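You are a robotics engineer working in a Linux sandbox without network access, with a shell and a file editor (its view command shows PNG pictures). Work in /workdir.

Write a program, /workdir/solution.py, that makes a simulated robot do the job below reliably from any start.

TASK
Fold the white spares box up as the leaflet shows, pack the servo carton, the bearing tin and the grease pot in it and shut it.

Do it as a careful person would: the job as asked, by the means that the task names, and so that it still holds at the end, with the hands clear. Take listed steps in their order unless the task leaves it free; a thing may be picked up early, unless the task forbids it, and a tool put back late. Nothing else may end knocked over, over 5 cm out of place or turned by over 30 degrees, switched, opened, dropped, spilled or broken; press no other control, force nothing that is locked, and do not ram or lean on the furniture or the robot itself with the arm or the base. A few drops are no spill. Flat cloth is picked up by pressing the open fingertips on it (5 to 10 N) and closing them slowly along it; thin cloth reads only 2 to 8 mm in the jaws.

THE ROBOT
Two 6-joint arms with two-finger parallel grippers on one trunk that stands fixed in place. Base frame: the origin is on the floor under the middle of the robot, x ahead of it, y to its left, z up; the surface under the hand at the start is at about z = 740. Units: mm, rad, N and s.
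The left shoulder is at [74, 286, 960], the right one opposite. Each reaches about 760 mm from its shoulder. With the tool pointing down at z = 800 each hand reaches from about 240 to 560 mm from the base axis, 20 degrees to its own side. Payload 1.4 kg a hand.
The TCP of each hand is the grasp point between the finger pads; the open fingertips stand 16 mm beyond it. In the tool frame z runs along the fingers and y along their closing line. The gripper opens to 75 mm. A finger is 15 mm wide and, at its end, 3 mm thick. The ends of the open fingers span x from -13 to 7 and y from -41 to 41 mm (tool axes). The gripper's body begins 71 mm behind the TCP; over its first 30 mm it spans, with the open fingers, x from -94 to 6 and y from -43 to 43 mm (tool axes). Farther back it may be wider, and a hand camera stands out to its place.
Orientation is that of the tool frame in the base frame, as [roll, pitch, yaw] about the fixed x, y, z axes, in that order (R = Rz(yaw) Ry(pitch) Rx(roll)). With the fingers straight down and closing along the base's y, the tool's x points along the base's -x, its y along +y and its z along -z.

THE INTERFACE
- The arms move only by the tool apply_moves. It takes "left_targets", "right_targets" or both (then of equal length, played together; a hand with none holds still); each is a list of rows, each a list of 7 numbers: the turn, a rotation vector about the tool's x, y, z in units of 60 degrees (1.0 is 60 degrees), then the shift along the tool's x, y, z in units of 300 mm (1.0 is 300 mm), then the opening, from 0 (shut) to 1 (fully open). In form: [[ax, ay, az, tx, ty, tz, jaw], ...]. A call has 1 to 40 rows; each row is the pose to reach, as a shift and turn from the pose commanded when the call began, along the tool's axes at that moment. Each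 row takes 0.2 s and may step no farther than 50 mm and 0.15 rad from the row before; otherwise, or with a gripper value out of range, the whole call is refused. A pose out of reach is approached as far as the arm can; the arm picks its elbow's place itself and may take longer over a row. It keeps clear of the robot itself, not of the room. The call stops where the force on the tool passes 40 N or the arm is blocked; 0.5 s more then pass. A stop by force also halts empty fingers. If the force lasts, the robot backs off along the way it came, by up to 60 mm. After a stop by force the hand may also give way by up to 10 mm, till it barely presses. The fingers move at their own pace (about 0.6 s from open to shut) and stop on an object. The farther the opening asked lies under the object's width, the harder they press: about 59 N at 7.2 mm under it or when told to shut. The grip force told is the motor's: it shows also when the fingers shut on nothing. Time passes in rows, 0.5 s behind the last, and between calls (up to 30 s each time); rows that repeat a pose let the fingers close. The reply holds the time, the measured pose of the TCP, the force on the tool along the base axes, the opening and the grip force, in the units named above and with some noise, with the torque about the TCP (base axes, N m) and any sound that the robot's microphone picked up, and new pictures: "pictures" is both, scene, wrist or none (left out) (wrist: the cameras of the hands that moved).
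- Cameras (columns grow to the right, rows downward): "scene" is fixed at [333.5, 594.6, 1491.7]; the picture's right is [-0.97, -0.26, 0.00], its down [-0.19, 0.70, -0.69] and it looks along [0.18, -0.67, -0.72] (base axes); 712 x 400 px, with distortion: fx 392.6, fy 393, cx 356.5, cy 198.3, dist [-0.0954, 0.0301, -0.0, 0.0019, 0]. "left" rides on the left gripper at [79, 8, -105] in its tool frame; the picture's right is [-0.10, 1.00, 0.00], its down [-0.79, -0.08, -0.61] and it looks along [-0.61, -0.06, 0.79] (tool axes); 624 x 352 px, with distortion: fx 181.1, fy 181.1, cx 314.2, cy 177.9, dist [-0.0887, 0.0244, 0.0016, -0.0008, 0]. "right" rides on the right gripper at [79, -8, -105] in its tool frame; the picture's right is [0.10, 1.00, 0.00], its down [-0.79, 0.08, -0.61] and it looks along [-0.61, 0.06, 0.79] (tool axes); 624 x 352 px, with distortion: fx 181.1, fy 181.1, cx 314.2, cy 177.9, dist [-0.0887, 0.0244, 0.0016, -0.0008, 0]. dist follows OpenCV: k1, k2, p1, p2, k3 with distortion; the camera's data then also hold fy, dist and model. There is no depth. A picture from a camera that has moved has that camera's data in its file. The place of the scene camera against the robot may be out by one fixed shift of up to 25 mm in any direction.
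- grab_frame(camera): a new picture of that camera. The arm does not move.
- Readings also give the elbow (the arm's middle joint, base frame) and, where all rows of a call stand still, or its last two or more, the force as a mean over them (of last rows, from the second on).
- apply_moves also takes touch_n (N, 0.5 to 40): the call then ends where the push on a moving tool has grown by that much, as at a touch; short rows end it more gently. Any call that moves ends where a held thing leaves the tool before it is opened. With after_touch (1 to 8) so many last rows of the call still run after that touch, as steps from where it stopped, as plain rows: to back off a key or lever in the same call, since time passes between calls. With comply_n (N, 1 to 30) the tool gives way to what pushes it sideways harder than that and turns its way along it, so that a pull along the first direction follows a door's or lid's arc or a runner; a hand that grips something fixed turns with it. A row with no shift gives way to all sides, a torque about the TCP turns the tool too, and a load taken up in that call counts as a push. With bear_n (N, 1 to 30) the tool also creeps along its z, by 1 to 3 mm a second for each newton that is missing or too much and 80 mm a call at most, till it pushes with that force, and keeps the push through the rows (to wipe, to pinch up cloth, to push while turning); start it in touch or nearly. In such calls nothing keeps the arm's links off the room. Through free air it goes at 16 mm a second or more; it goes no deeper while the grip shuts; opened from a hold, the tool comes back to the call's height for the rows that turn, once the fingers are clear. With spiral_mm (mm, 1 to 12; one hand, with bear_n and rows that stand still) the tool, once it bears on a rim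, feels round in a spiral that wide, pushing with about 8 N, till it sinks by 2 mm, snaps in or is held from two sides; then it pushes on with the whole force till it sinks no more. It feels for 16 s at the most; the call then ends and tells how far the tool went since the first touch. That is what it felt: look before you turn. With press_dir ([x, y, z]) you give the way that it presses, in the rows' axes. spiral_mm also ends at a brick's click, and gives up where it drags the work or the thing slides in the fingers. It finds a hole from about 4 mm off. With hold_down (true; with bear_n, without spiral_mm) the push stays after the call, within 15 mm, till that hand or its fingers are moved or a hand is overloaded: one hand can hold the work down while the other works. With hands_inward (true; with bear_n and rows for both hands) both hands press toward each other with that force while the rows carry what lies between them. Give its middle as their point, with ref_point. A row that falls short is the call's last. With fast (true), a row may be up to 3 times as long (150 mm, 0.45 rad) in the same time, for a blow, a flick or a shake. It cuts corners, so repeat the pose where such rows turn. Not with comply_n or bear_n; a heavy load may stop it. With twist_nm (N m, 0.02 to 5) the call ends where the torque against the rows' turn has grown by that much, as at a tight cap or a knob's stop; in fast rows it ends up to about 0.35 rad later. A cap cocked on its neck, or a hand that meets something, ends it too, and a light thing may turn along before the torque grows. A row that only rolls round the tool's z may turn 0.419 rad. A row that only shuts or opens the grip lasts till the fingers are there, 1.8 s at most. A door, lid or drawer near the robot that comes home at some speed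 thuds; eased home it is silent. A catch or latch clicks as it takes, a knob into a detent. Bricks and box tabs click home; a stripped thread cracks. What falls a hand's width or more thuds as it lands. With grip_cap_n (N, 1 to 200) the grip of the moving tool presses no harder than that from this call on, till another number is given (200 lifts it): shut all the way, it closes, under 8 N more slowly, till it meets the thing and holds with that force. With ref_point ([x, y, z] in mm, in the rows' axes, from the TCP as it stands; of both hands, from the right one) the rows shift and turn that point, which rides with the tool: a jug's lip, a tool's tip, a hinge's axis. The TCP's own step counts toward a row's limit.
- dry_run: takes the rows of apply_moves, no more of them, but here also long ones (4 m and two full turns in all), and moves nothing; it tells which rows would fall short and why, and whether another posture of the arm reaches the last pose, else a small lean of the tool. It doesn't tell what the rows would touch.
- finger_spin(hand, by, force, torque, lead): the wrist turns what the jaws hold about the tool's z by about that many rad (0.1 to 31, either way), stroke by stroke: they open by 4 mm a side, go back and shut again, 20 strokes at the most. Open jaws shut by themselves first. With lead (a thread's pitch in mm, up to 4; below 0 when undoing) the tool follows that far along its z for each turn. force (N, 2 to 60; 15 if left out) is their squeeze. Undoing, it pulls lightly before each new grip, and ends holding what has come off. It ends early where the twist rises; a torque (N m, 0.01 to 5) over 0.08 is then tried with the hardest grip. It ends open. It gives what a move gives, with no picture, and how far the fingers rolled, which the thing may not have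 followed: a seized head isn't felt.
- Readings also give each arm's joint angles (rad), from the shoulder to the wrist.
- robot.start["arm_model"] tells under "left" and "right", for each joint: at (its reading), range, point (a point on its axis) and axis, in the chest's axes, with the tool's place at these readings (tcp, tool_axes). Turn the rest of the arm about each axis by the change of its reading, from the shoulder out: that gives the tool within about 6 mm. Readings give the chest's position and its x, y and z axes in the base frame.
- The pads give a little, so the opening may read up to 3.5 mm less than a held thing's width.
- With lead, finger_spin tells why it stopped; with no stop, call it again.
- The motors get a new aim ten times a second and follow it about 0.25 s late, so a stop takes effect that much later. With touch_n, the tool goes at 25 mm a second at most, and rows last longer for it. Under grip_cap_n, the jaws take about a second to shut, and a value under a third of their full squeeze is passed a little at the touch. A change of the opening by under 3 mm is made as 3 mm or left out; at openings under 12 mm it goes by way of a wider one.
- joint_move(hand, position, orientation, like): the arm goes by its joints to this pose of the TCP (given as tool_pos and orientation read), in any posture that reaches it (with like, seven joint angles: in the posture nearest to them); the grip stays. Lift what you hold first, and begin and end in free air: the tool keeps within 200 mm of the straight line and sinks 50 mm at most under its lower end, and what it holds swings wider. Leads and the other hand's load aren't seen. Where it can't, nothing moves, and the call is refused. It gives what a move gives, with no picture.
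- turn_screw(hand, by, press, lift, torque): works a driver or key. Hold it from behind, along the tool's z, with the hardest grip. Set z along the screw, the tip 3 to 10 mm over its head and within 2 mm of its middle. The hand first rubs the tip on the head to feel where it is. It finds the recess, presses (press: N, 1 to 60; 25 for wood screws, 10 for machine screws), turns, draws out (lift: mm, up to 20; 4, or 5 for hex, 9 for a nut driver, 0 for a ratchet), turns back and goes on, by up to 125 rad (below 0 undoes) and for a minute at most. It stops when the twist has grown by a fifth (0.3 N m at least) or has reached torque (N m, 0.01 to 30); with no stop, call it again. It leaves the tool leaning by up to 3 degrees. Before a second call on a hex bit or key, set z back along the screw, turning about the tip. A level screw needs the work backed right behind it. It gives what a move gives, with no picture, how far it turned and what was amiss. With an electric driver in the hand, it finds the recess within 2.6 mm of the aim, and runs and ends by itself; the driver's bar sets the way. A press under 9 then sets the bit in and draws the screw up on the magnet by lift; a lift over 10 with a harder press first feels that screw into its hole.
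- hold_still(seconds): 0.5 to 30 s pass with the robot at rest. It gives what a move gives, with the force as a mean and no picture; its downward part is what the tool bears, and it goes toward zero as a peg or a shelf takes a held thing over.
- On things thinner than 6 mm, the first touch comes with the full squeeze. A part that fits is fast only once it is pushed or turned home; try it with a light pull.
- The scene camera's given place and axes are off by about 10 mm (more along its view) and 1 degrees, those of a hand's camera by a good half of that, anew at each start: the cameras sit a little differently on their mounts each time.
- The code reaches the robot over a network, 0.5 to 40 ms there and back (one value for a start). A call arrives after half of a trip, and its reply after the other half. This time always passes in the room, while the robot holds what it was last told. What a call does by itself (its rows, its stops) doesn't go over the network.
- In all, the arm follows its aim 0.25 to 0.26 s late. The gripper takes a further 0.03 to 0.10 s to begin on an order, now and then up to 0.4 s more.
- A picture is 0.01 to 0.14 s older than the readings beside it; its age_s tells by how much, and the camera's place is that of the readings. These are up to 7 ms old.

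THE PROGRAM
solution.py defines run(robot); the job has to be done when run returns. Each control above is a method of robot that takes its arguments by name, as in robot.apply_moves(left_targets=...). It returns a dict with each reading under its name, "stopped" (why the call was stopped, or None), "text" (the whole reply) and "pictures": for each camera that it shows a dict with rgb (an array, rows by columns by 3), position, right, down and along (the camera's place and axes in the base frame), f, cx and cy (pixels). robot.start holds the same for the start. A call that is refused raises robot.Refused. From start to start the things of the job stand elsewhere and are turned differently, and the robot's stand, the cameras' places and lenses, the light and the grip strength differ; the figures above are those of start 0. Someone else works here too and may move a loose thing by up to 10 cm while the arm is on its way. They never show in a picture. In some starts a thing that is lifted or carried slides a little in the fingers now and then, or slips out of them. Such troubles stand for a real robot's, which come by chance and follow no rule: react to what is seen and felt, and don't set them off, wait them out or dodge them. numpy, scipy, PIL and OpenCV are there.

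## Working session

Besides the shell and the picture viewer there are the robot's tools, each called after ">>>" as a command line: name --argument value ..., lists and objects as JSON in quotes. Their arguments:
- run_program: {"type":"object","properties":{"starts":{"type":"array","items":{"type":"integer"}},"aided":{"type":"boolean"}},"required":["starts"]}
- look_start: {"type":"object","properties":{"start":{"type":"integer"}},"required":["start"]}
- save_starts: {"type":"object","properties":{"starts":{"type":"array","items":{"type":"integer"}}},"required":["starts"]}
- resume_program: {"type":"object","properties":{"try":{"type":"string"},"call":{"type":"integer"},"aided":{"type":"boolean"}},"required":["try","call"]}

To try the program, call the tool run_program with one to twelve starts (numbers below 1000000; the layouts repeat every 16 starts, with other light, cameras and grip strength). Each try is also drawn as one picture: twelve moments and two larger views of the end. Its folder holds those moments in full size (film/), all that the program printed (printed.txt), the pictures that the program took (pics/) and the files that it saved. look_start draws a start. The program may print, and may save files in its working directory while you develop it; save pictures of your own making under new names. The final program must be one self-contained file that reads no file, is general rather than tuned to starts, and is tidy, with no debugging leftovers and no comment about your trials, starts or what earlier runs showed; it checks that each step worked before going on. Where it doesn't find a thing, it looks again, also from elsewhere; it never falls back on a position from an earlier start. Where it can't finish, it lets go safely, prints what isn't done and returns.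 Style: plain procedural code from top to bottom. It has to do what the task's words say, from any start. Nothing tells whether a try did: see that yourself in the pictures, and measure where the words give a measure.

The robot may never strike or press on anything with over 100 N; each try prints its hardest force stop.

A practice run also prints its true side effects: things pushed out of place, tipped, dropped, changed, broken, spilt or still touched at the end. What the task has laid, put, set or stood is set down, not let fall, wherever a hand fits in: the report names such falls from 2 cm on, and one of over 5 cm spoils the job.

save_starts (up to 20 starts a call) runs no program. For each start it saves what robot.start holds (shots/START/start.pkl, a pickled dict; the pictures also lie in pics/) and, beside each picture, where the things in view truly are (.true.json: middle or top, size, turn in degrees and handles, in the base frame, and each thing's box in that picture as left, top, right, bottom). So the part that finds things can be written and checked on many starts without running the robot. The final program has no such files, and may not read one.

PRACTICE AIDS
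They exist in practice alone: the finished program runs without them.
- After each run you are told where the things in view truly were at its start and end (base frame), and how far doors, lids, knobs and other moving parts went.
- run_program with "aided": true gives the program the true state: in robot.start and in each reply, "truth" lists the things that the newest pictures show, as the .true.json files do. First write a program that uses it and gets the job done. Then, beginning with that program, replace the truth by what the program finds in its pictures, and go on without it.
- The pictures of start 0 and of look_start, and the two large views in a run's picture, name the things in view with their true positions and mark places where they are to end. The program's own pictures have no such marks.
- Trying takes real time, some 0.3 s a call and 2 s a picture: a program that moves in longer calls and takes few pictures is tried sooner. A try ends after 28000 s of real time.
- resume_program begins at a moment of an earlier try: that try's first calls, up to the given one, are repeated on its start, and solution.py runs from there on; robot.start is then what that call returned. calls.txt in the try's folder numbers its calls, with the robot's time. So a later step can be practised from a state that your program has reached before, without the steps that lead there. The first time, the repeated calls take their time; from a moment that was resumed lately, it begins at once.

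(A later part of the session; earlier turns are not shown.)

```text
start 24: the program ran to its end; ended at 1206 s after 765 calls; force stops 5, the hardest at 40 N; side effects: none; picture: runs/067_start24/film.png
truly, at the start (base frame, mm): white spares box middle [400.0, 97.0, 741.0], turned 35.0 degrees; servo carton middle [304.0, -236.0, 750.0], turned -103.0 degrees; white spares box inside top [399.0, 98.0, 743.0], turned 35.0 degrees; bearing tin middle [241.0, -132.0, 749.0], turned -80.0 degrees; grease pot middle [447.0, -189.0, 750.0], turned 170.0 degrees; white spares box left side middle [304.0, 30.0, 741.0], turned to 0.0 degrees (shut 90.0, open 0.0); white spares box left back ear middle [247.0, 112.0, 741.0], turned to 0.0 degrees (shut 90.0, open 0.0); white spares box back wall middle [343.0, 179.0, 741.0], turned to -0.0 degrees (shut 90.0, open 0.0); white spares box left front ear middle [361.0, -52.0, 741.0], turned to -0.0 degrees (shut 90.0, open 0.0); white spares box front wall middle [457.0, 15.0, 741.0], turned to -0.0 degrees (shut 90.0, open 0.0); white spares box left lid wing middle [200.0, 198.0, 741.0], turned to 0.0 degrees (shut 90.0, open 0.0); white spares box lid middle [289.0, 256.0, 741.0], turned to -0.0 degrees (shut 90.0, open 0.0); white spares box right side middle [496.0, 163.0, 741.0], turned to -0.0 degrees (shut 90.0, open 0.0); white spares box wall top middle [473.0, -9.0, 741.0], turned to -0.0 degrees (shut 90.0, open 0.0); white spares box right back ear middle [440.0, 245.0, 741.0], turned to 0.0 degrees (shut 90.0, open 0.0); white spares box inner wall middle [489.0, -32.0, 741.0], turned to -0.0 degrees (shut 90.0, open 0.0)
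truly, at the end (base frame, mm): white spares box middle [455.0, -25.0, 741.0], turned -93.0 degrees; white spares box right side middle [450.0, -116.0, 767.0], turned to 89.7 degrees (shut 90.0, open 0.0); white spares box left side middle [461.0, 67.0, 767.0], turned to 89.7 degrees (shut 90.0, open 0.0); white spares box wall top middle [384.0, -21.0, 793.0], turned to 82.7 degrees (shut 90.0, open 0.0); white spares box front wall middle [381.0, -20.0, 767.0], turned to 89.5 degrees (shut 90.0, open 0.0); white spares box inner wall middle [388.0, -21.0, 768.0], turned to 96.4 degrees (shut 90.0, open 0.0); white spares box lid flap middle [397.0, -21.0, 764.0], turned to 102.9 degrees (shut 90.0, open 0.0); white spares box lid middle [460.0, -25.0, 789.0], turned to 92.8 degrees (shut 90.0, open 0.0); white spares box back wall middle [529.0, -29.0, 767.0], turned to 90.5 degrees (shut 90.0, open 0.0); leaflet middle [738.0, 145.0, 873.0], turned -89.0 degrees
truly, parts that move: white spares box left side turns from 90 (shut) to 0 (open) degrees: 0 at the start, 0 to 140.8 on the way, 89.7 at the end; white spares box left back ear turns from 90 (shut) to 0 (open) degrees: 0 at the start, -12.8 to 172 on the way, 91.8 at the end; white spares box back wall turns from 90 (shut) to 0 (open) degrees: -0 at the start, -0.1 to 90.5 on the way, 90.5 at the end; white spares box left front ear turns from 90 (shut) to 0 (open) degrees: -0 at the start, -12.9 to 148.1 on the way, 89.6 at the end; white spares box front wall turns from 90 (shut) to 0 (open) degrees: -0 at the start, -0.3 to 91 on the way, 89.5 at the end; white spares box left lid wing turns from 90 (shut) to 0 (open) degrees: 0 at the start, -0.1 to 89.8 on the way, 87.9 at the end; white spares box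 lid turns from 90 (shut) to 0 (open) degrees: -0 at the start, -0.4 to 92.8 on the way, 92.8 at the end; white spares box right side turns from 90 (shut) to 0 (open) degrees: -0 at the start, -0 to 139.5 on the way, 89.7 at the end

start 26: the program ran to its end; ended at 1162 s after 706 calls; force stops 0; side effects: none; picture: runs/067_start26/film.png
truly, at the start (base frame, mm): white spares box middle [320.0, 136.0, 741.0], turned 31.0 degrees; servo carton middle [342.0, -252.0, 750.0], turned -135.0 degrees; white spares box inside top [320.0, 138.0, 743.0], turned 31.0 degrees; bearing tin middle [257.0, -127.0, 749.0], turned -80.0 degrees; grease pot middle [465.0, -140.0, 750.0], turned -166.0 degrees; white spares box left side middle [220.0, 76.0, 741.0], turned to 0.0 degrees (shut 90.0, open 0.0); white spares box left front ear middle [272.0, -10.0, 741.0], turned to -0.0 degrees (shut 90.0, open 0.0); white spares box left back ear middle [169.0, 160.0, 741.0], turned to 0.0 degrees (shut 90.0, open 0.0); white spares box front wall middle [372.0, 51.0, 741.0], turned to -0.0 degrees (shut 90.0, open 0.0); white spares box back wall middle [269.0, 222.0, 741.0], turned to -0.0 degrees (shut 90.0, open 0.0); white spares box wall top middle [387.0, 27.0, 741.0], turned to -0.0 degrees (shut 90.0, open 0.0); white spares box inner wall middle [402.0, 2.0, 741.0], turned to -0.0 degrees (shut 90.0, open 0.0); white spares box right side middle [421.0, 197.0, 741.0], turned to -0.0 degrees (shut 90.0, open 0.0); white spares box left lid wing middle [127.0, 250.0, 741.0], turned to 0.0 degrees (shut 90.0, open 0.0); white spares box right front ear middle [472.0, 112.0, 741.0], turned to -0.0 degrees (shut 90.0, open 0.0); white spares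 box lid middle [219.0, 302.0, 741.0], turned to -0.0 degrees (shut 90.0, open 0.0)
truly, at the end (base frame, mm): white spares box middle [438.0, -14.0, 741.0], turned -91.0 degrees; white spares box right side middle [436.0, -105.0, 767.0], turned to 89.8 degrees (shut 90.0, open 0.0); white spares box left side middle [440.0, 78.0, 767.0], turned to 89.7 degrees (shut 90.0, open 0.0); white spares box wall top middle [367.0, -12.0, 793.0], turned to 82.3 degrees (shut 90.0, open 0.0); white spares box front wall middle [363.0, -12.0, 767.0], turned to 89.5 degrees (shut 90.0, open 0.0); white spares box inner wall middle [370.0, -13.0, 768.0], turned to 96.8 degrees (shut 90.0, open 0.0); white spares box lid middle [442.0, -14.0, 789.0], turned to 92.6 degrees (shut 90.0, open 0.0); leaflet middle [687.0, 205.0, 873.0], turned -96.0 degrees; white spares box back wall middle [511.0, -15.0, 767.0], turned to 90.5 degrees (shut 90.0, open 0.0)
truly, parts that move: white spares box left side turns from 90 (shut) to 0 (open) degrees: 0 at the start, 0 to 142.4 on the way, 89.7 at the end; white spares box left front ear turns from 90 (shut) to 0 (open) degrees: -0 at the start, -17.3 to 145.7 on the way, 89.6 at the end; white spares box left back ear turns from 90 (shut) to 0 (open) degrees: 0 at the start, -17.3 to 172 on the way, 91.6 at the end; white spares box front wall turns from 90 (shut) to 0 (open) degrees: -0 at the start, -3.1 to 91 on the way, 89.5 at the end; white spares box back wall turns from 90 (shut) to 0 (open) degrees: -0 at the start, -0.3 to 90.5 on the way, 90.5 at the end; white spares box wall top turns from 90 (shut) to 0 (open) degrees: -0 at the start, -0.1 to 96.4 on the way, 82.3 at the end; white spares box inner wall turns from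 90 (shut) to 0 (open) degrees: -0 at the start, -0 to 107 on the way, 96.8 at the end; white spares box right side turns from 90 (shut) to 0 (open) degrees: -0 at the start, -0 to 138.9 on the way, 89.8 at the end

start 27: the program ran to its end; ended at 1096 s after 665 calls; force stops 1, the hardest at 40 N; side effects: none; picture: runs/067_start27/film.png
truly, at the start (base frame, mm): white spares box middle [417.0, 243.0, 741.0], turned 165.0 degrees; servo carton middle [337.0, -155.0, 750.0], turned 55.0 degrees; white spares box inside top [416.0, 242.0, 743.0], turned 165.0 degrees; bearing tin middle [254.0, -87.0, 749.0], turned 87.0 degrees; grease pot middle [475.0, -170.0, 750.0], turned -22.0 degrees; white spares box right side middle [304.0, 274.0, 741.0], turned to 0.0 degrees (shut 90.0, open 0.0); white spares box front wall middle [443.0, 340.0, 741.0], turned to -0.0 degrees (shut 90.0, open 0.0); white spares box right front ear middle [330.0, 371.0, 741.0], turned to -0.0 degrees (shut 90.0, open 0.0); white spares box wall top middle [450.0, 368.0, 741.0], turned to -0.0 degrees (shut 90.0, open 0.0); white spares box back wall middle [390.0, 147.0, 741.0], turned to -0.0 degrees (shut 90.0, open 0.0); white spares box right back ear middle [278.0, 178.0, 741.0], turned to 0.0 degrees (shut 90.0, open 0.0); white spares box inner wall middle [458.0, 395.0, 741.0], turned to -0.0 degrees (shut 90.0, open 0.0); white spares box lid flap middle [342.0, -31.0, 741.0], turned to 0.0 degrees (shut 90.0, open 0.0); white spares box left side middle [530.0, 213.0, 741.0], turned to 0.0 degrees (shut 90.0, open 0.0); white spares box left front ear middle [556.0, 309.0, 741.0], turned to -0.0 degrees (shut 90.0, open 0.0); white spares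 box left back ear middle [504.0, 117.0, 741.0], turned to 0.0 degrees (shut 90.0, open 0.0)
truly, at the end (base frame, mm): white spares box left side middle [448.0, 108.0, 767.0], turned to 89.6 degrees (shut 90.0, open 0.0); white spares box right side middle [471.0, -74.0, 767.0], turned to 89.6 degrees (shut 90.0, open 0.0); white spares box wall top middle [389.0, 8.0, 793.0], turned to 81.7 degrees (shut 90.0, open 0.0); white spares box inner wall middle [393.0, 8.0, 768.0], turned to 97.4 degrees (shut 90.0, open 0.0); white spares box lid middle [464.0, 17.0, 789.0], turned to 92.6 degrees (shut 90.0, open 0.0); white spares box front wall middle [386.0, 7.0, 767.0], turned to 89.5 degrees (shut 90.0, open 0.0); white spares box back wall middle [533.0, 26.0, 767.0], turned to 90.5 degrees (shut 90.0, open 0.0); leaflet middle [709.0, 102.0, 873.0], turned -108.0 degrees
truly, parts that move: white spares box right side turns from 90 (shut) to 0 (open) degrees: 0 at the start, 0 to 139.2 on the way, 89.6 at the end; white spares box front wall turns from 90 (shut) to 0 (open) degrees: -0 at the start, -2 to 91.3 on the way, 89.5 at the end; white spares box right front ear turns from 90 (shut) to 0 (open) degrees: -0 at the start, -9.4 to 145.7 on the way, 89.6 at the end; white spares box wall top turns from 90 (shut) to 0 (open) degrees: -0 at the start, -0.1 to 96.7 on the way, 81.7 at the end; white spares box back wall turns from 90 (shut) to 0 (open) degrees: -0 at the start, -0.1 to 90.5 on the way, 90.5 at the end; white spares box right back ear turns from 90 (shut) to 0 (open) degrees: 0 at the start, -9.4 to 172 on the way, 91.4 at the end; white spares box inner wall turns from 90 (shut) to 0 (open) degrees: -0 at the start, -0 to 109.5 on the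 way, 97.4 at the end; white spares box lid flap turns from 90 (shut) to 0 (open) degrees: 0 at the start, 0 to 167.6 on the way, 99.3 at the end

start 28: the program ran to its end; ended at 529 s after 323 calls; force stops 0; side effects: none; picture: runs/067_start28/film.png
truly, at the start (base frame, mm): white spares box middle [438.0, 121.0, 741.0], turned -4.0 degrees; servo carton middle [333.0, -188.0, 750.0], turned 3.0 degrees; white spares box inside top [438.0, 123.0, 743.0], turned -4.0 degrees; bearing tin middle [474.0, -195.0, 749.0], turned 97.0 degrees; grease pot middle [477.0, -122.0, 750.0], turned -127.0 degrees; white spares box left side middle [321.0, 129.0, 741.0], turned to 0.0 degrees (shut 90.0, open 0.0); white spares box left back ear middle [328.0, 228.0, 741.0], turned to 0.0 degrees (shut 90.0, open 0.0); white spares box back wall middle [445.0, 220.0, 741.0], turned to -0.0 degrees (shut 90.0, open 0.0); white spares box left front ear middle [314.0, 29.0, 741.0], turned to -0.0 degrees (shut 90.0, open 0.0); white spares box left lid wing middle [345.0, 325.0, 741.0], turned to 0.0 degrees (shut 90.0, open 0.0); white spares box front wall middle [431.0, 21.0, 741.0], turned to -0.0 degrees (shut 90.0, open 0.0); white spares box lid middle [451.0, 315.0, 741.0], turned to 0.0 degrees (shut 90.0, open 0.0); white spares box wall top middle [429.0, -7.0, 741.0], turned to -0.0 degrees (shut 90.0, open 0.0); white spares box right side middle [554.0, 113.0, 741.0], turned to 0.0 degrees (shut 90.0, open 0.0); white spares box right back ear middle [561.0, 212.0, 741.0], turned to 0.0 degrees (shut 90.0, open 0.0); white spares box inner wall middle [427.0, -36.0, 741.0], turned to -0.0 degrees (shut 90.0, open 0.0)
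truly, at the end (base frame, mm): white spares box middle [393.0, 12.0, 741.0], turned 14.0 degrees; servo carton middle [353.0, -307.0, 750.0], turned -2.0 degrees; white spares box inside top [392.0, 14.0, 743.0], turned 14.0 degrees; bearing tin middle [530.0, -252.0, 749.0], turned 105.0 degrees; grease pot middle [472.0, -303.0, 750.0], turned -150.0 degrees; white spares box left back ear middle [307.0, 68.0, 773.0], turned to 81.4 degrees (shut 90.0, open 0.0); white spares box lid middle [344.0, 201.0, 742.0], turned to -0.1 degrees (shut 90.0, open 0.0); white spares box left front ear middle [345.0, -81.0, 773.0], turned to 74.8 degrees (shut 90.0, open 0.0); white spares box inner wall middle [431.0, -138.0, 751.0], turned to 20.6 degrees (shut 90.0, open 0.0); white spares box back wall middle [368.0, 109.0, 742.0], turned to 0.0 degrees (shut 90.0, open 0.0); white spares box wall top middle [425.0, -112.0, 742.0], turned to 1.4 degrees (shut 90.0, open 0.0); white spares box left lid wing middle [241.0, 177.0, 742.0], turned to 0.2 degrees (shut 90.0, open 0.0); white spares box front wall middle [418.0, -84.0, 742.0], turned to 0.0 degrees (shut 90.0, open 0.0); white spares box lid flap middle [322.0, 288.0, 742.0], turned to 0.2 degrees (shut 90.0, open 0.0); white spares box right lid wing middle [447.0, 230.0, 742.0], turned to 0.3 degrees (shut 90.0, open 0.0); white spares box right back ear middle [480.0, 137.0, 750.0], turned to -0.4 degrees (shut 90.0, open 0.0)
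truly, parts that move: white spares box left side turns from 90 (shut) to 0 (open) degrees: 0 at the start, 0 to 139.8 on the way, 77.2 at the end; white spares box left back ear turns from 90 (shut) to 0 (open) degrees: 0 at the start, -10.8 to 158 on the way, 81.4 at the end; white spares box back wall turns from 90 (shut) to 0 (open) degrees: -0 at the start, -0.1 to 0.2 on the way, 0 at the end; white spares box left front ear turns from 90 (shut) to 0 (open) degrees: -0 at the start, -10.8 to 146.8 on the way, 74.8 at the end; white spares box left lid wing turns from 90 (shut) to 0 (open) degrees: 0 at the start, 0 to 0.2 on the way, 0.2 at the end; white spares box front wall turns from 90 (shut) to 0 (open) degrees: -0 at the start, -1.3 to 0.3 on the way, 0 at the end; white spares box lid turns from 90 (shut) to 0 (open) degrees: 0 at the start, -0.1 to 0.1 on the way, -0.1 at the end; white spares box wall top turns from 90 (shut) to 0 (open) degrees: -0 at the start, -0.1 to 12.9 on the way, 1.4 at the end

start 30: the program ran to its end; ended at 1038 s after 632 calls; force stops 2, the hardest at 40 N; side effects: none; picture: runs/067_start30/film.png
truly, at the start (base frame, mm): white spares box middle [424.0, 61.0, 741.0], turned 8.0 degrees; servo carton middle [335.0, -195.0, 750.0], turned 60.0 degrees; white spares box inside top [424.0, 63.0, 743.0], turned 8.0 degrees; bearing tin middle [350.0, -319.0, 749.0], turned 143.0 degrees; grease pot middle [445.0, -208.0, 750.0], turned 8.0 degrees; white spares box left side middle [308.0, 45.0, 741.0], turned to 0.0 degrees (shut 90.0, open 0.0); white spares box left back ear middle [295.0, 143.0, 741.0], turned to 0.0 degrees (shut 90.0, open 0.0); white spares box left front ear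 middle [322.0, -54.0, 741.0], turned to -0.0 degrees (shut 90.0, open 0.0); white spares box back wall middle [410.0, 160.0, 741.0], turned to -0.0 degrees (shut 90.0, open 0.0); white spares box front wall middle [438.0, -38.0, 741.0], turned to -0.0 degrees (shut 90.0, open 0.0); white spares box left lid wing middle [291.0, 242.0, 741.0], turned to 0.0 degrees (shut 90.0, open 0.0); white spares box wall top middle [442.0, -66.0, 741.0], turned to -0.0 degrees (shut 90.0, open 0.0); white spares box inner wall middle [446.0, -94.0, 741.0], turned to -0.0 degrees (shut 90.0, open 0.0); white spares box lid middle [397.0, 253.0, 741.0], turned to 0.0 degrees (shut 90.0, open 0.0); white spares box right side middle [540.0, 77.0, 741.0], turned to 0.0 degrees (shut 90.0, open 0.0); white spares box right back ear middle [526.0, 176.0, 741.0], turned to 0.0 degrees (shut 90.0, open 0.0)
truly, at the end (base frame, mm): white spares box middle [434.0, -34.0, 741.0], turned -96.0 degrees; white spares box right side middle [424.0, -125.0, 767.0], turned to 90.1 degrees (shut 90.0, open 0.0); white spares box left side middle [443.0, 57.0, 767.0], turned to 90.1 degrees (shut 90.0, open 0.0); white spares box wall top middle [363.0, -26.0, 793.0], turned to 81.9 degrees (shut 90.0, open 0.0); white spares box inner wall middle [367.0, -27.0, 768.0], turned to 97.2 degrees (shut 90.0, open 0.0); white spares box front wall middle [360.0, -26.0, 767.0], turned to 89.5 degrees (shut 90.0, open 0.0); white spares box lid flap middle [375.0, -28.0, 764.0], turned to 101.9 degrees (shut 90.0, open 0.0); white spares box lid middle [438.0, -34.0, 789.0], turned to 92.5 degrees (shut 90.0, open 0.0); white spares box back wall middle [507.0, -41.0, 767.0], turned to 90.8 degrees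 (shut 90.0, open 0.0)
truly, parts that move: white spares box left side turns from 90 (shut) to 0 (open) degrees: 0 at the start, 0 to 139.1 on the way, 90.1 at the end; white spares box left back ear turns from 90 (shut) to 0 (open) degrees: 0 at the start, -9.2 to 172 on the way, 99.3 at the end; white spares box left front ear turns from 90 (shut) to 0 (open) degrees: -0 at the start, -9.3 to 146.3 on the way, 89.6 at the end; white spares box back wall turns from 90 (shut) to 0 (open) degrees: -0 at the start, -0.1 to 90.8 on the way, 90.8 at the end; white spares box front wall turns from 90 (shut) to 0 (open) degrees: -0 at the start, -1.1 to 91.1 on the way, 89.5 at the end; white spares box left lid wing turns from 90 (shut) to 0 (open) degrees: 0 at the start, 0 to 95.3 on the way, 88 at the end; white spares box wall top turns from 90 (shut) to 0 (open) degrees: -0 at the start, -0.1 to 97.2 on the way, 81.9 at the end; white spares box inner wall turns from 90 (shut) to 0 (open) degrees: -0 at the start, -0.1 to 108.1 on the way, 97.2 at the end

start 31: the program ran to its end; ended at 1086 s after 666 calls; force stops 1, the hardest at 40 N; side effects: none; picture: runs/067_start31/film.png
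truly, at the start (base frame, mm): white spares box middle [308.0, 181.0, 741.0], turned 18.0 degrees; servo carton middle [425.0, -84.0, 750.0], turned 88.0 degrees; white spares box inside top [307.0, 183.0, 743.0], turned 18.0 degrees; bearing tin middle [365.0, -207.0, 749.0], turned 128.0 degrees; grease pot middle [451.0, -208.0, 750.0], turned 78.0 degrees; white spares box front wall middle [338.0, 86.0, 741.0], turned to -0.0 degrees (shut 90.0, open 0.0); white spares box wall top middle [347.0, 59.0, 741.0], turned to -0.0 degrees (shut 90.0, open 0.0); white spares box inner wall middle [356.0, 32.0, 741.0], turned to -0.0 degrees (shut 90.0, open 0.0); white spares box left front ear middle [227.0, 50.0, 741.0], turned to -0.0 degrees (shut 90.0, open 0.0); white spares box left side middle [196.0, 145.0, 741.0], turned to 0.0 degrees (shut 90.0, open 0.0); white spares box right front ear middle [450.0, 122.0, 741.0], turned to -0.0 degrees (shut 90.0, open 0.0); white spares box right side middle [419.0, 217.0, 741.0], turned to 0.0 degrees (shut 90.0, open 0.0); white spares box back wall middle [277.0, 276.0, 741.0], turned to -0.0 degrees (shut 90.0, open 0.0); white spares box left back ear middle [166.0, 239.0, 741.0], turned to 0.0 degrees (shut 90.0, open 0.0); white spares box right back ear middle [388.0, 311.0, 741.0], turned to 0.0 degrees (shut 90.0, open 0.0); white spares box lid middle [248.0, 366.0, 741.0], turned to -0.0 degrees (shut 90.0, open 0.0)
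truly, at the end (base frame, mm): white spares box middle [431.0, -14.0, 741.0], turned -90.0 degrees; white spares box right side middle [431.0, -106.0, 767.0], turned to 89.8 degrees (shut 90.0, open 0.0); white spares box left side middle [431.0, 77.0, 767.0], turned to 89.8 degrees (shut 90.0, open 0.0); white spares box wall top middle [360.0, -14.0, 793.0], turned to 80.8 degrees (shut 90.0, open 0.0); leaflet middle [649.0, 170.0, 873.0], turned -92.0 degrees; white spares box front wall middle [357.0, -14.0, 767.0], turned to 89.5 degrees (shut 90.0, open 0.0); white spares box inner wall middle [364.0, -14.0, 768.0], turned to 98.3 degrees (shut 90.0, open 0.0); white spares box lid middle [436.0, -15.0, 789.0], turned to 92.7 degrees (shut 90.0, open 0.0); white spares box back wall middle [505.0, -15.0, 767.0], turned to 90.5 degrees (shut 90.0, open 0.0)
truly, parts that move: white spares box front wall turns from 90 (shut) to 0 (open) degrees: -0 at the start, -0.7 to 91 on the way, 89.5 at the end; white spares box wall top turns from 90 (shut) to 0 (open) degrees: -0 at the start, -0.1 to 96.5 on the way, 80.8 at the end; white spares box inner wall turns from 90 (shut) to 0 (open) degrees: -0 at the start, -0 to 110.1 on the way, 98.3 at the end; white spares box left front ear turns from 90 (shut) to 0 (open) degrees: -0 at the start, -12.5 to 145.8 on the way, 89.6 at the end; white spares box left side turns from 90 (shut) to 0 (open) degrees: 0 at the start, 0 to 140.6 on the way, 89.8 at the end; white spares box right front ear turns from 90 (shut) to 0 (open) degrees: -0 at the start, -9.8 to 147.1 on the way, 89.6 at the end; white spares box right side turns from 90 (shut) to 0 (open) degrees: 0 at the start, 0 to 139.4 on the way, 89.8 at the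 end; white spares box back wall turns from 90 (shut) to 0 (open) degrees: -0 at the start, -0.1 to 90.5 on the way, 90.5 at the end
```

```bash
cd /workdir; ls; wc src/*
```

```text
__pycache__
dev
mk.sh
o.sh
pics
rs.py
runs
s.py
shots
solution.py
src
start0
   402   2397  17999 src/a_core.py
   484   3417  25385 src/b_vision.py
   231   1224   9309 src/c_poses.py
   262   1713  12858 src/d_ready.py
   391   2636  18341 src/e_fold.py
   284   1757  13032 src/f_lid.py
    92    429   5407 src/z_dbg.py
  2146  13573 102331 total
```

```bash
cd /workdir; ./s.py 67 | cut -c1-900
```

```text
== start16 read foldsidewall14 {T:row 11 left hand: force on tool passed its limit at 40 N fold_side, 1470, bend_over, 1435 } slidboxback foldsidewall-12 {T:row 1 right hand: force on tool passed its limit at 40 N fold_side, 1467, nip, 1407 } liftedgefron3 foldears1 foldears-1 raisfron creatopfron rollfronlock2 presbackears slidbox raisbackwall layliddown foldflap2 raislid turnbox2 packpart shutlid2 minmatch 0.50 END wall 2027 clock 1080 B=90 BE+=98 flap=98 F=89 I=96 lid=92 T=82 W+=88
== start17 read foldsidewall13 slidboxback foldsidewall-12 liftedgefron2 foldears1 foldears-1 raisfron creatopfron rollfronlock2 presbackears slidbox raisbackwall layliddown foldflap2 raislid turnbox2 packpart {t973 562/1469 err 0,4,0 T+36 I+43 lid-7 B-35 flap+7 FE-+13 FE++10 S-+13 S++11 VIS! ; t984 1117/1740 err 0,2,0 F-39 I+54 B-41 FE-+15 FE++20 VIS! ; T:fingers did not get front wall shut_box, 1996, turn_box, 1851 ; t1016 456/1417 err 6,2,1 F+48 I+57 FE-+22 FE++38 S+-5 VIS! ; t1023 1015/1856 err 2,1,0 F+100 I+96 FE++27 VIS! } 16 obs EXC Trouble('could not shut the lid') [('job', 2131), ('pack_and_shut', 2053), ('persist', 1116)] minmatch 0.32 END wall 2441 clock 1293 B=41 BE+=93 flap=92 F=2 I=50 lid=28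 T=42 W+=49
== start18 read foldsidewall14 slidboxback foldsidewall-12 liftedgefron2 foldears1 foldears-1 raisfron creatopfron rollfronlock2 presbackears slidbox raisbackwall2 layliddown foldflap2 raislid turnbox2 packpart shutlid2 minmatch 0.47 END wall 2092 clock 1087 B=90 BE+=99 flap=102 F=89 I=96 lid=92 T=82 W+=88
== start19 read foldsidewall13 slidboxback foldsidewall-12 liftedgefron3 foldears1 foldears-1 raisfron creatopfron rollfronlock3 presbackears slidbox raisbackwall2 layliddown foldflap2 {T:row 7 right hand: force on tool passed its limit at 40 N fold_flap, 1842, nip, 1405 } raislid turnbox2 packpart shutlid2 minmatch 0.53 END wall 2133 clock 1117 B=90 BE+=97 flap=102 F=89 I=97 lid=92 T=81 W+=88
== start22 read {T:row 21 right hand: held thing left toolput_aside, 1342, carry_part, 1307 } foldsidewall12 foldsidewall-15 slidboxback liftedgefron2 foldears1 foldears-1 raisfron creatopfron rollfronlock2 presbackears slidbox raisbackwall layliddown foldflap2 {T:row 7 left hand: force on tool passed its limit at 40 N fold_flap, 1842, nip, 1405 } raislid turnbox2 packpart3 {T:row 11 right hand: held thing left toolpack, 1378, carry_part, 1307 ; T:row 5 right hand: held thing left toolpack, 1378, carry_part, 1307 } {t1166 173/857 err 3,-3,0 W++45 BE++9 B+40 W-+37 BE-+9 VIS! ; t1173 398/1623 err -7,28,-1 W++31 lid+58 F-26 BE++14 flap-11 B+54 W-+37 S++25 FE++4 VIS! ; t1208 491/1590 err 4,8,-1 W++50 lid+66 F-7 S--9 BE+-7 B+41 W-+72 VIS! } 3 obs EXC Trouble('the box was not found again') [('job', 2131), ('pack_and_shut', 2053), ('persist', 1114), ('observe', 1098)] minmatch 0.20 END wall 245
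== start23 {} 0 obs EXC Trouble('could not move the flat box to where the hands reach it') [('job', 2131), ('get_ready', 2013), ('settle_blank', 1225)] minmatch 9.00 END wall 293 clock 149 B=0 BE+=0 flap=0 F=0 I=0 lid=0 T=0 W+=0
== start24 read foldsidewall13 slidboxback foldsidewall-13 liftedgefron2 foldears1 foldears-1 raisfron creatopfron rollfronlock2 presbackears slidbox raisbackwall6 {T:row 10 left hand: force on tool passed its limit at 40 N raise_lid, 1806, move, 382 ; T:row 12 left hand: force on tool passed its limit at 40 N raise_lid, 1806, move, 382 ; T:row 10 left hand: force on tool passed its limit at 40 N raise_lid, 1806, move, 382 ; T:row 12 left hand: force on tool passed its limit at 40 N raise_lid, 1806, move, 382 } layliddown foldflap2 raislid2 {T:row 10 left hand: force on tool passed its limit at 40 N raise_lid, 1806, move, 382 } turnbox2 packpart shutlid2 minmatch 0.46 END wall 2231 clock 1205 B=90 BE+=91 flap=102 F=89 I=96 lid=92 T=82 W+=87
== start26 read foldsidewall13 slidboxback foldsidewall-12 liftedgefron2 foldears1 foldears-1 raisfron3 creatopfron rollfronlock2 presbackears slidbox raisbackwall layliddown foldflap2 raislid turnbox2 packpart shutlid4 {t1052 634/1340 err -1,0,-1 BE++11 B-43 lid-28 flap+12 BE-+10 VIS! ; t1072 644/1319 err -1,0,-1 BE++11 flap+12 BE-+10 VIS! ; t1127 494/994 err -1,1,-1 BE++6 B+17 BE-+7 VIS! } minmatch 0.47 END wall 2223 clock 1161 B=90 BE+=92 flap=101 F=89 I=96 lid=92 T=82 W+=88
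== start27 read foldsidewall13 slidboxback foldsidewall-12 liftedgefron2 foldears1 foldears-1 raisfron2 {T:row 10 left hand: force on tool passed its limit at 40 N raise_front, 1561, move, 382 ; t519 560/975 err 0,0,-1 FE++7 BE-+6 S++12 VIS! } creatopfron {t551 527/994 err -1,0,-1 FE++7 BE-+6 S++13 VIS! } rollfronlock2 {t580 544/1012 err 0,0,-1 FE++8 BE-+8 S++13 VIS! ; t636 665/1037 err -2,0,-1 BE-+14 VIS! } presbackears slidbox raisbackwall2 layliddown foldflap2 raislid {t892 676/1129 err -1,-1,0 lid-12 B+8 VIS! } turnbox2 packpart shutlid2 minmatch 0.52 END wall 2069 clock 1096 B=90 BE+=91 flap=99 F=89 I=97 lid=92 T=81 W+=87
== start28 read foldsidewall12 {t151 507/668 err 3,2,0 S++49 VIS! } foldsidewall-12 {t173 516/666 err 4,1,0 S-+4 S++49 VIS! ; t226 569/780 err 2,2,0 S++49 VIS! } liftedgefron2 {t246 536/753 err 4,0,0 S++49 VIS! ; t266 507/744 err 4,-1,0 S++49 VIS! } foldears1 {t309 530/805 err 4,0,0 BE++68 S++52 VIS! } {t355 540/830 err 3,2,0 FE+-6 BE++64 S++53 VIS! ; t383 559/942 err 3,2,0 FE+-6 BE++62 S++53 VIS! ; t412 486/939 err 5,3,1 BE++59 S++56 VIS! ; t441 499/941 err 6,4,1 BE++58 S++56 VIS! ; t469 580/941 err 4,2,0 I+20 FE+-6 BE++57 S++52 VIS! } 7 obs EXC Trouble('could not fold in the ears -1') [('job', 2131), ('fold_body', 2027), ('persist', 1116)] minmatch 0.52 END wall 990 clock 529 B=0 BE+=0 flap=0 F=0 I=20 lid=0 T=1 W+=0
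== start30 read foldsidewall13 slidboxback foldsidewall-13 {T:row 5 right hand: force on tool passed its limit at 40 N fold_side, 1467, nip, 1397 } liftedgefron2 foldears1 foldears-1 raisfron creatopfron rollfronlock2 presbackears slidbox raisbackwall layliddown foldflap2 {T:row 1 left hand: force on tool passed its limit at 40 N fold_flap, 1842, nip, 1407 } raislid turnbox2 packpart shutlid2 minmatch 0.46 END wall 1957 clock 1038 B=90 BE+=99 flap=101 F=89 I=97 lid=92 T=81 W+=88
== start31 read foldsidewall12 slidboxback foldsidewall-12 {T:row 1 right hand: force on tool passed its limit at 40 N fold_side, 1467, nip, 1407 } liftedgefron2 foldears1 foldears-1 raisfron creatopfron rollfronlock2 presbackears slidbox raisbackwall2 layliddown foldflap2 raislid turnbox2 packpart2 {T:fingers did not get grease pot pack, 1378, carry_part, 1302 } shutlid2 minmatch 0.50 END wall 2042 clock 1085 B=90 BE+=93 flap=102 F=89 I=98 lid=92 T=80 W+=87
```

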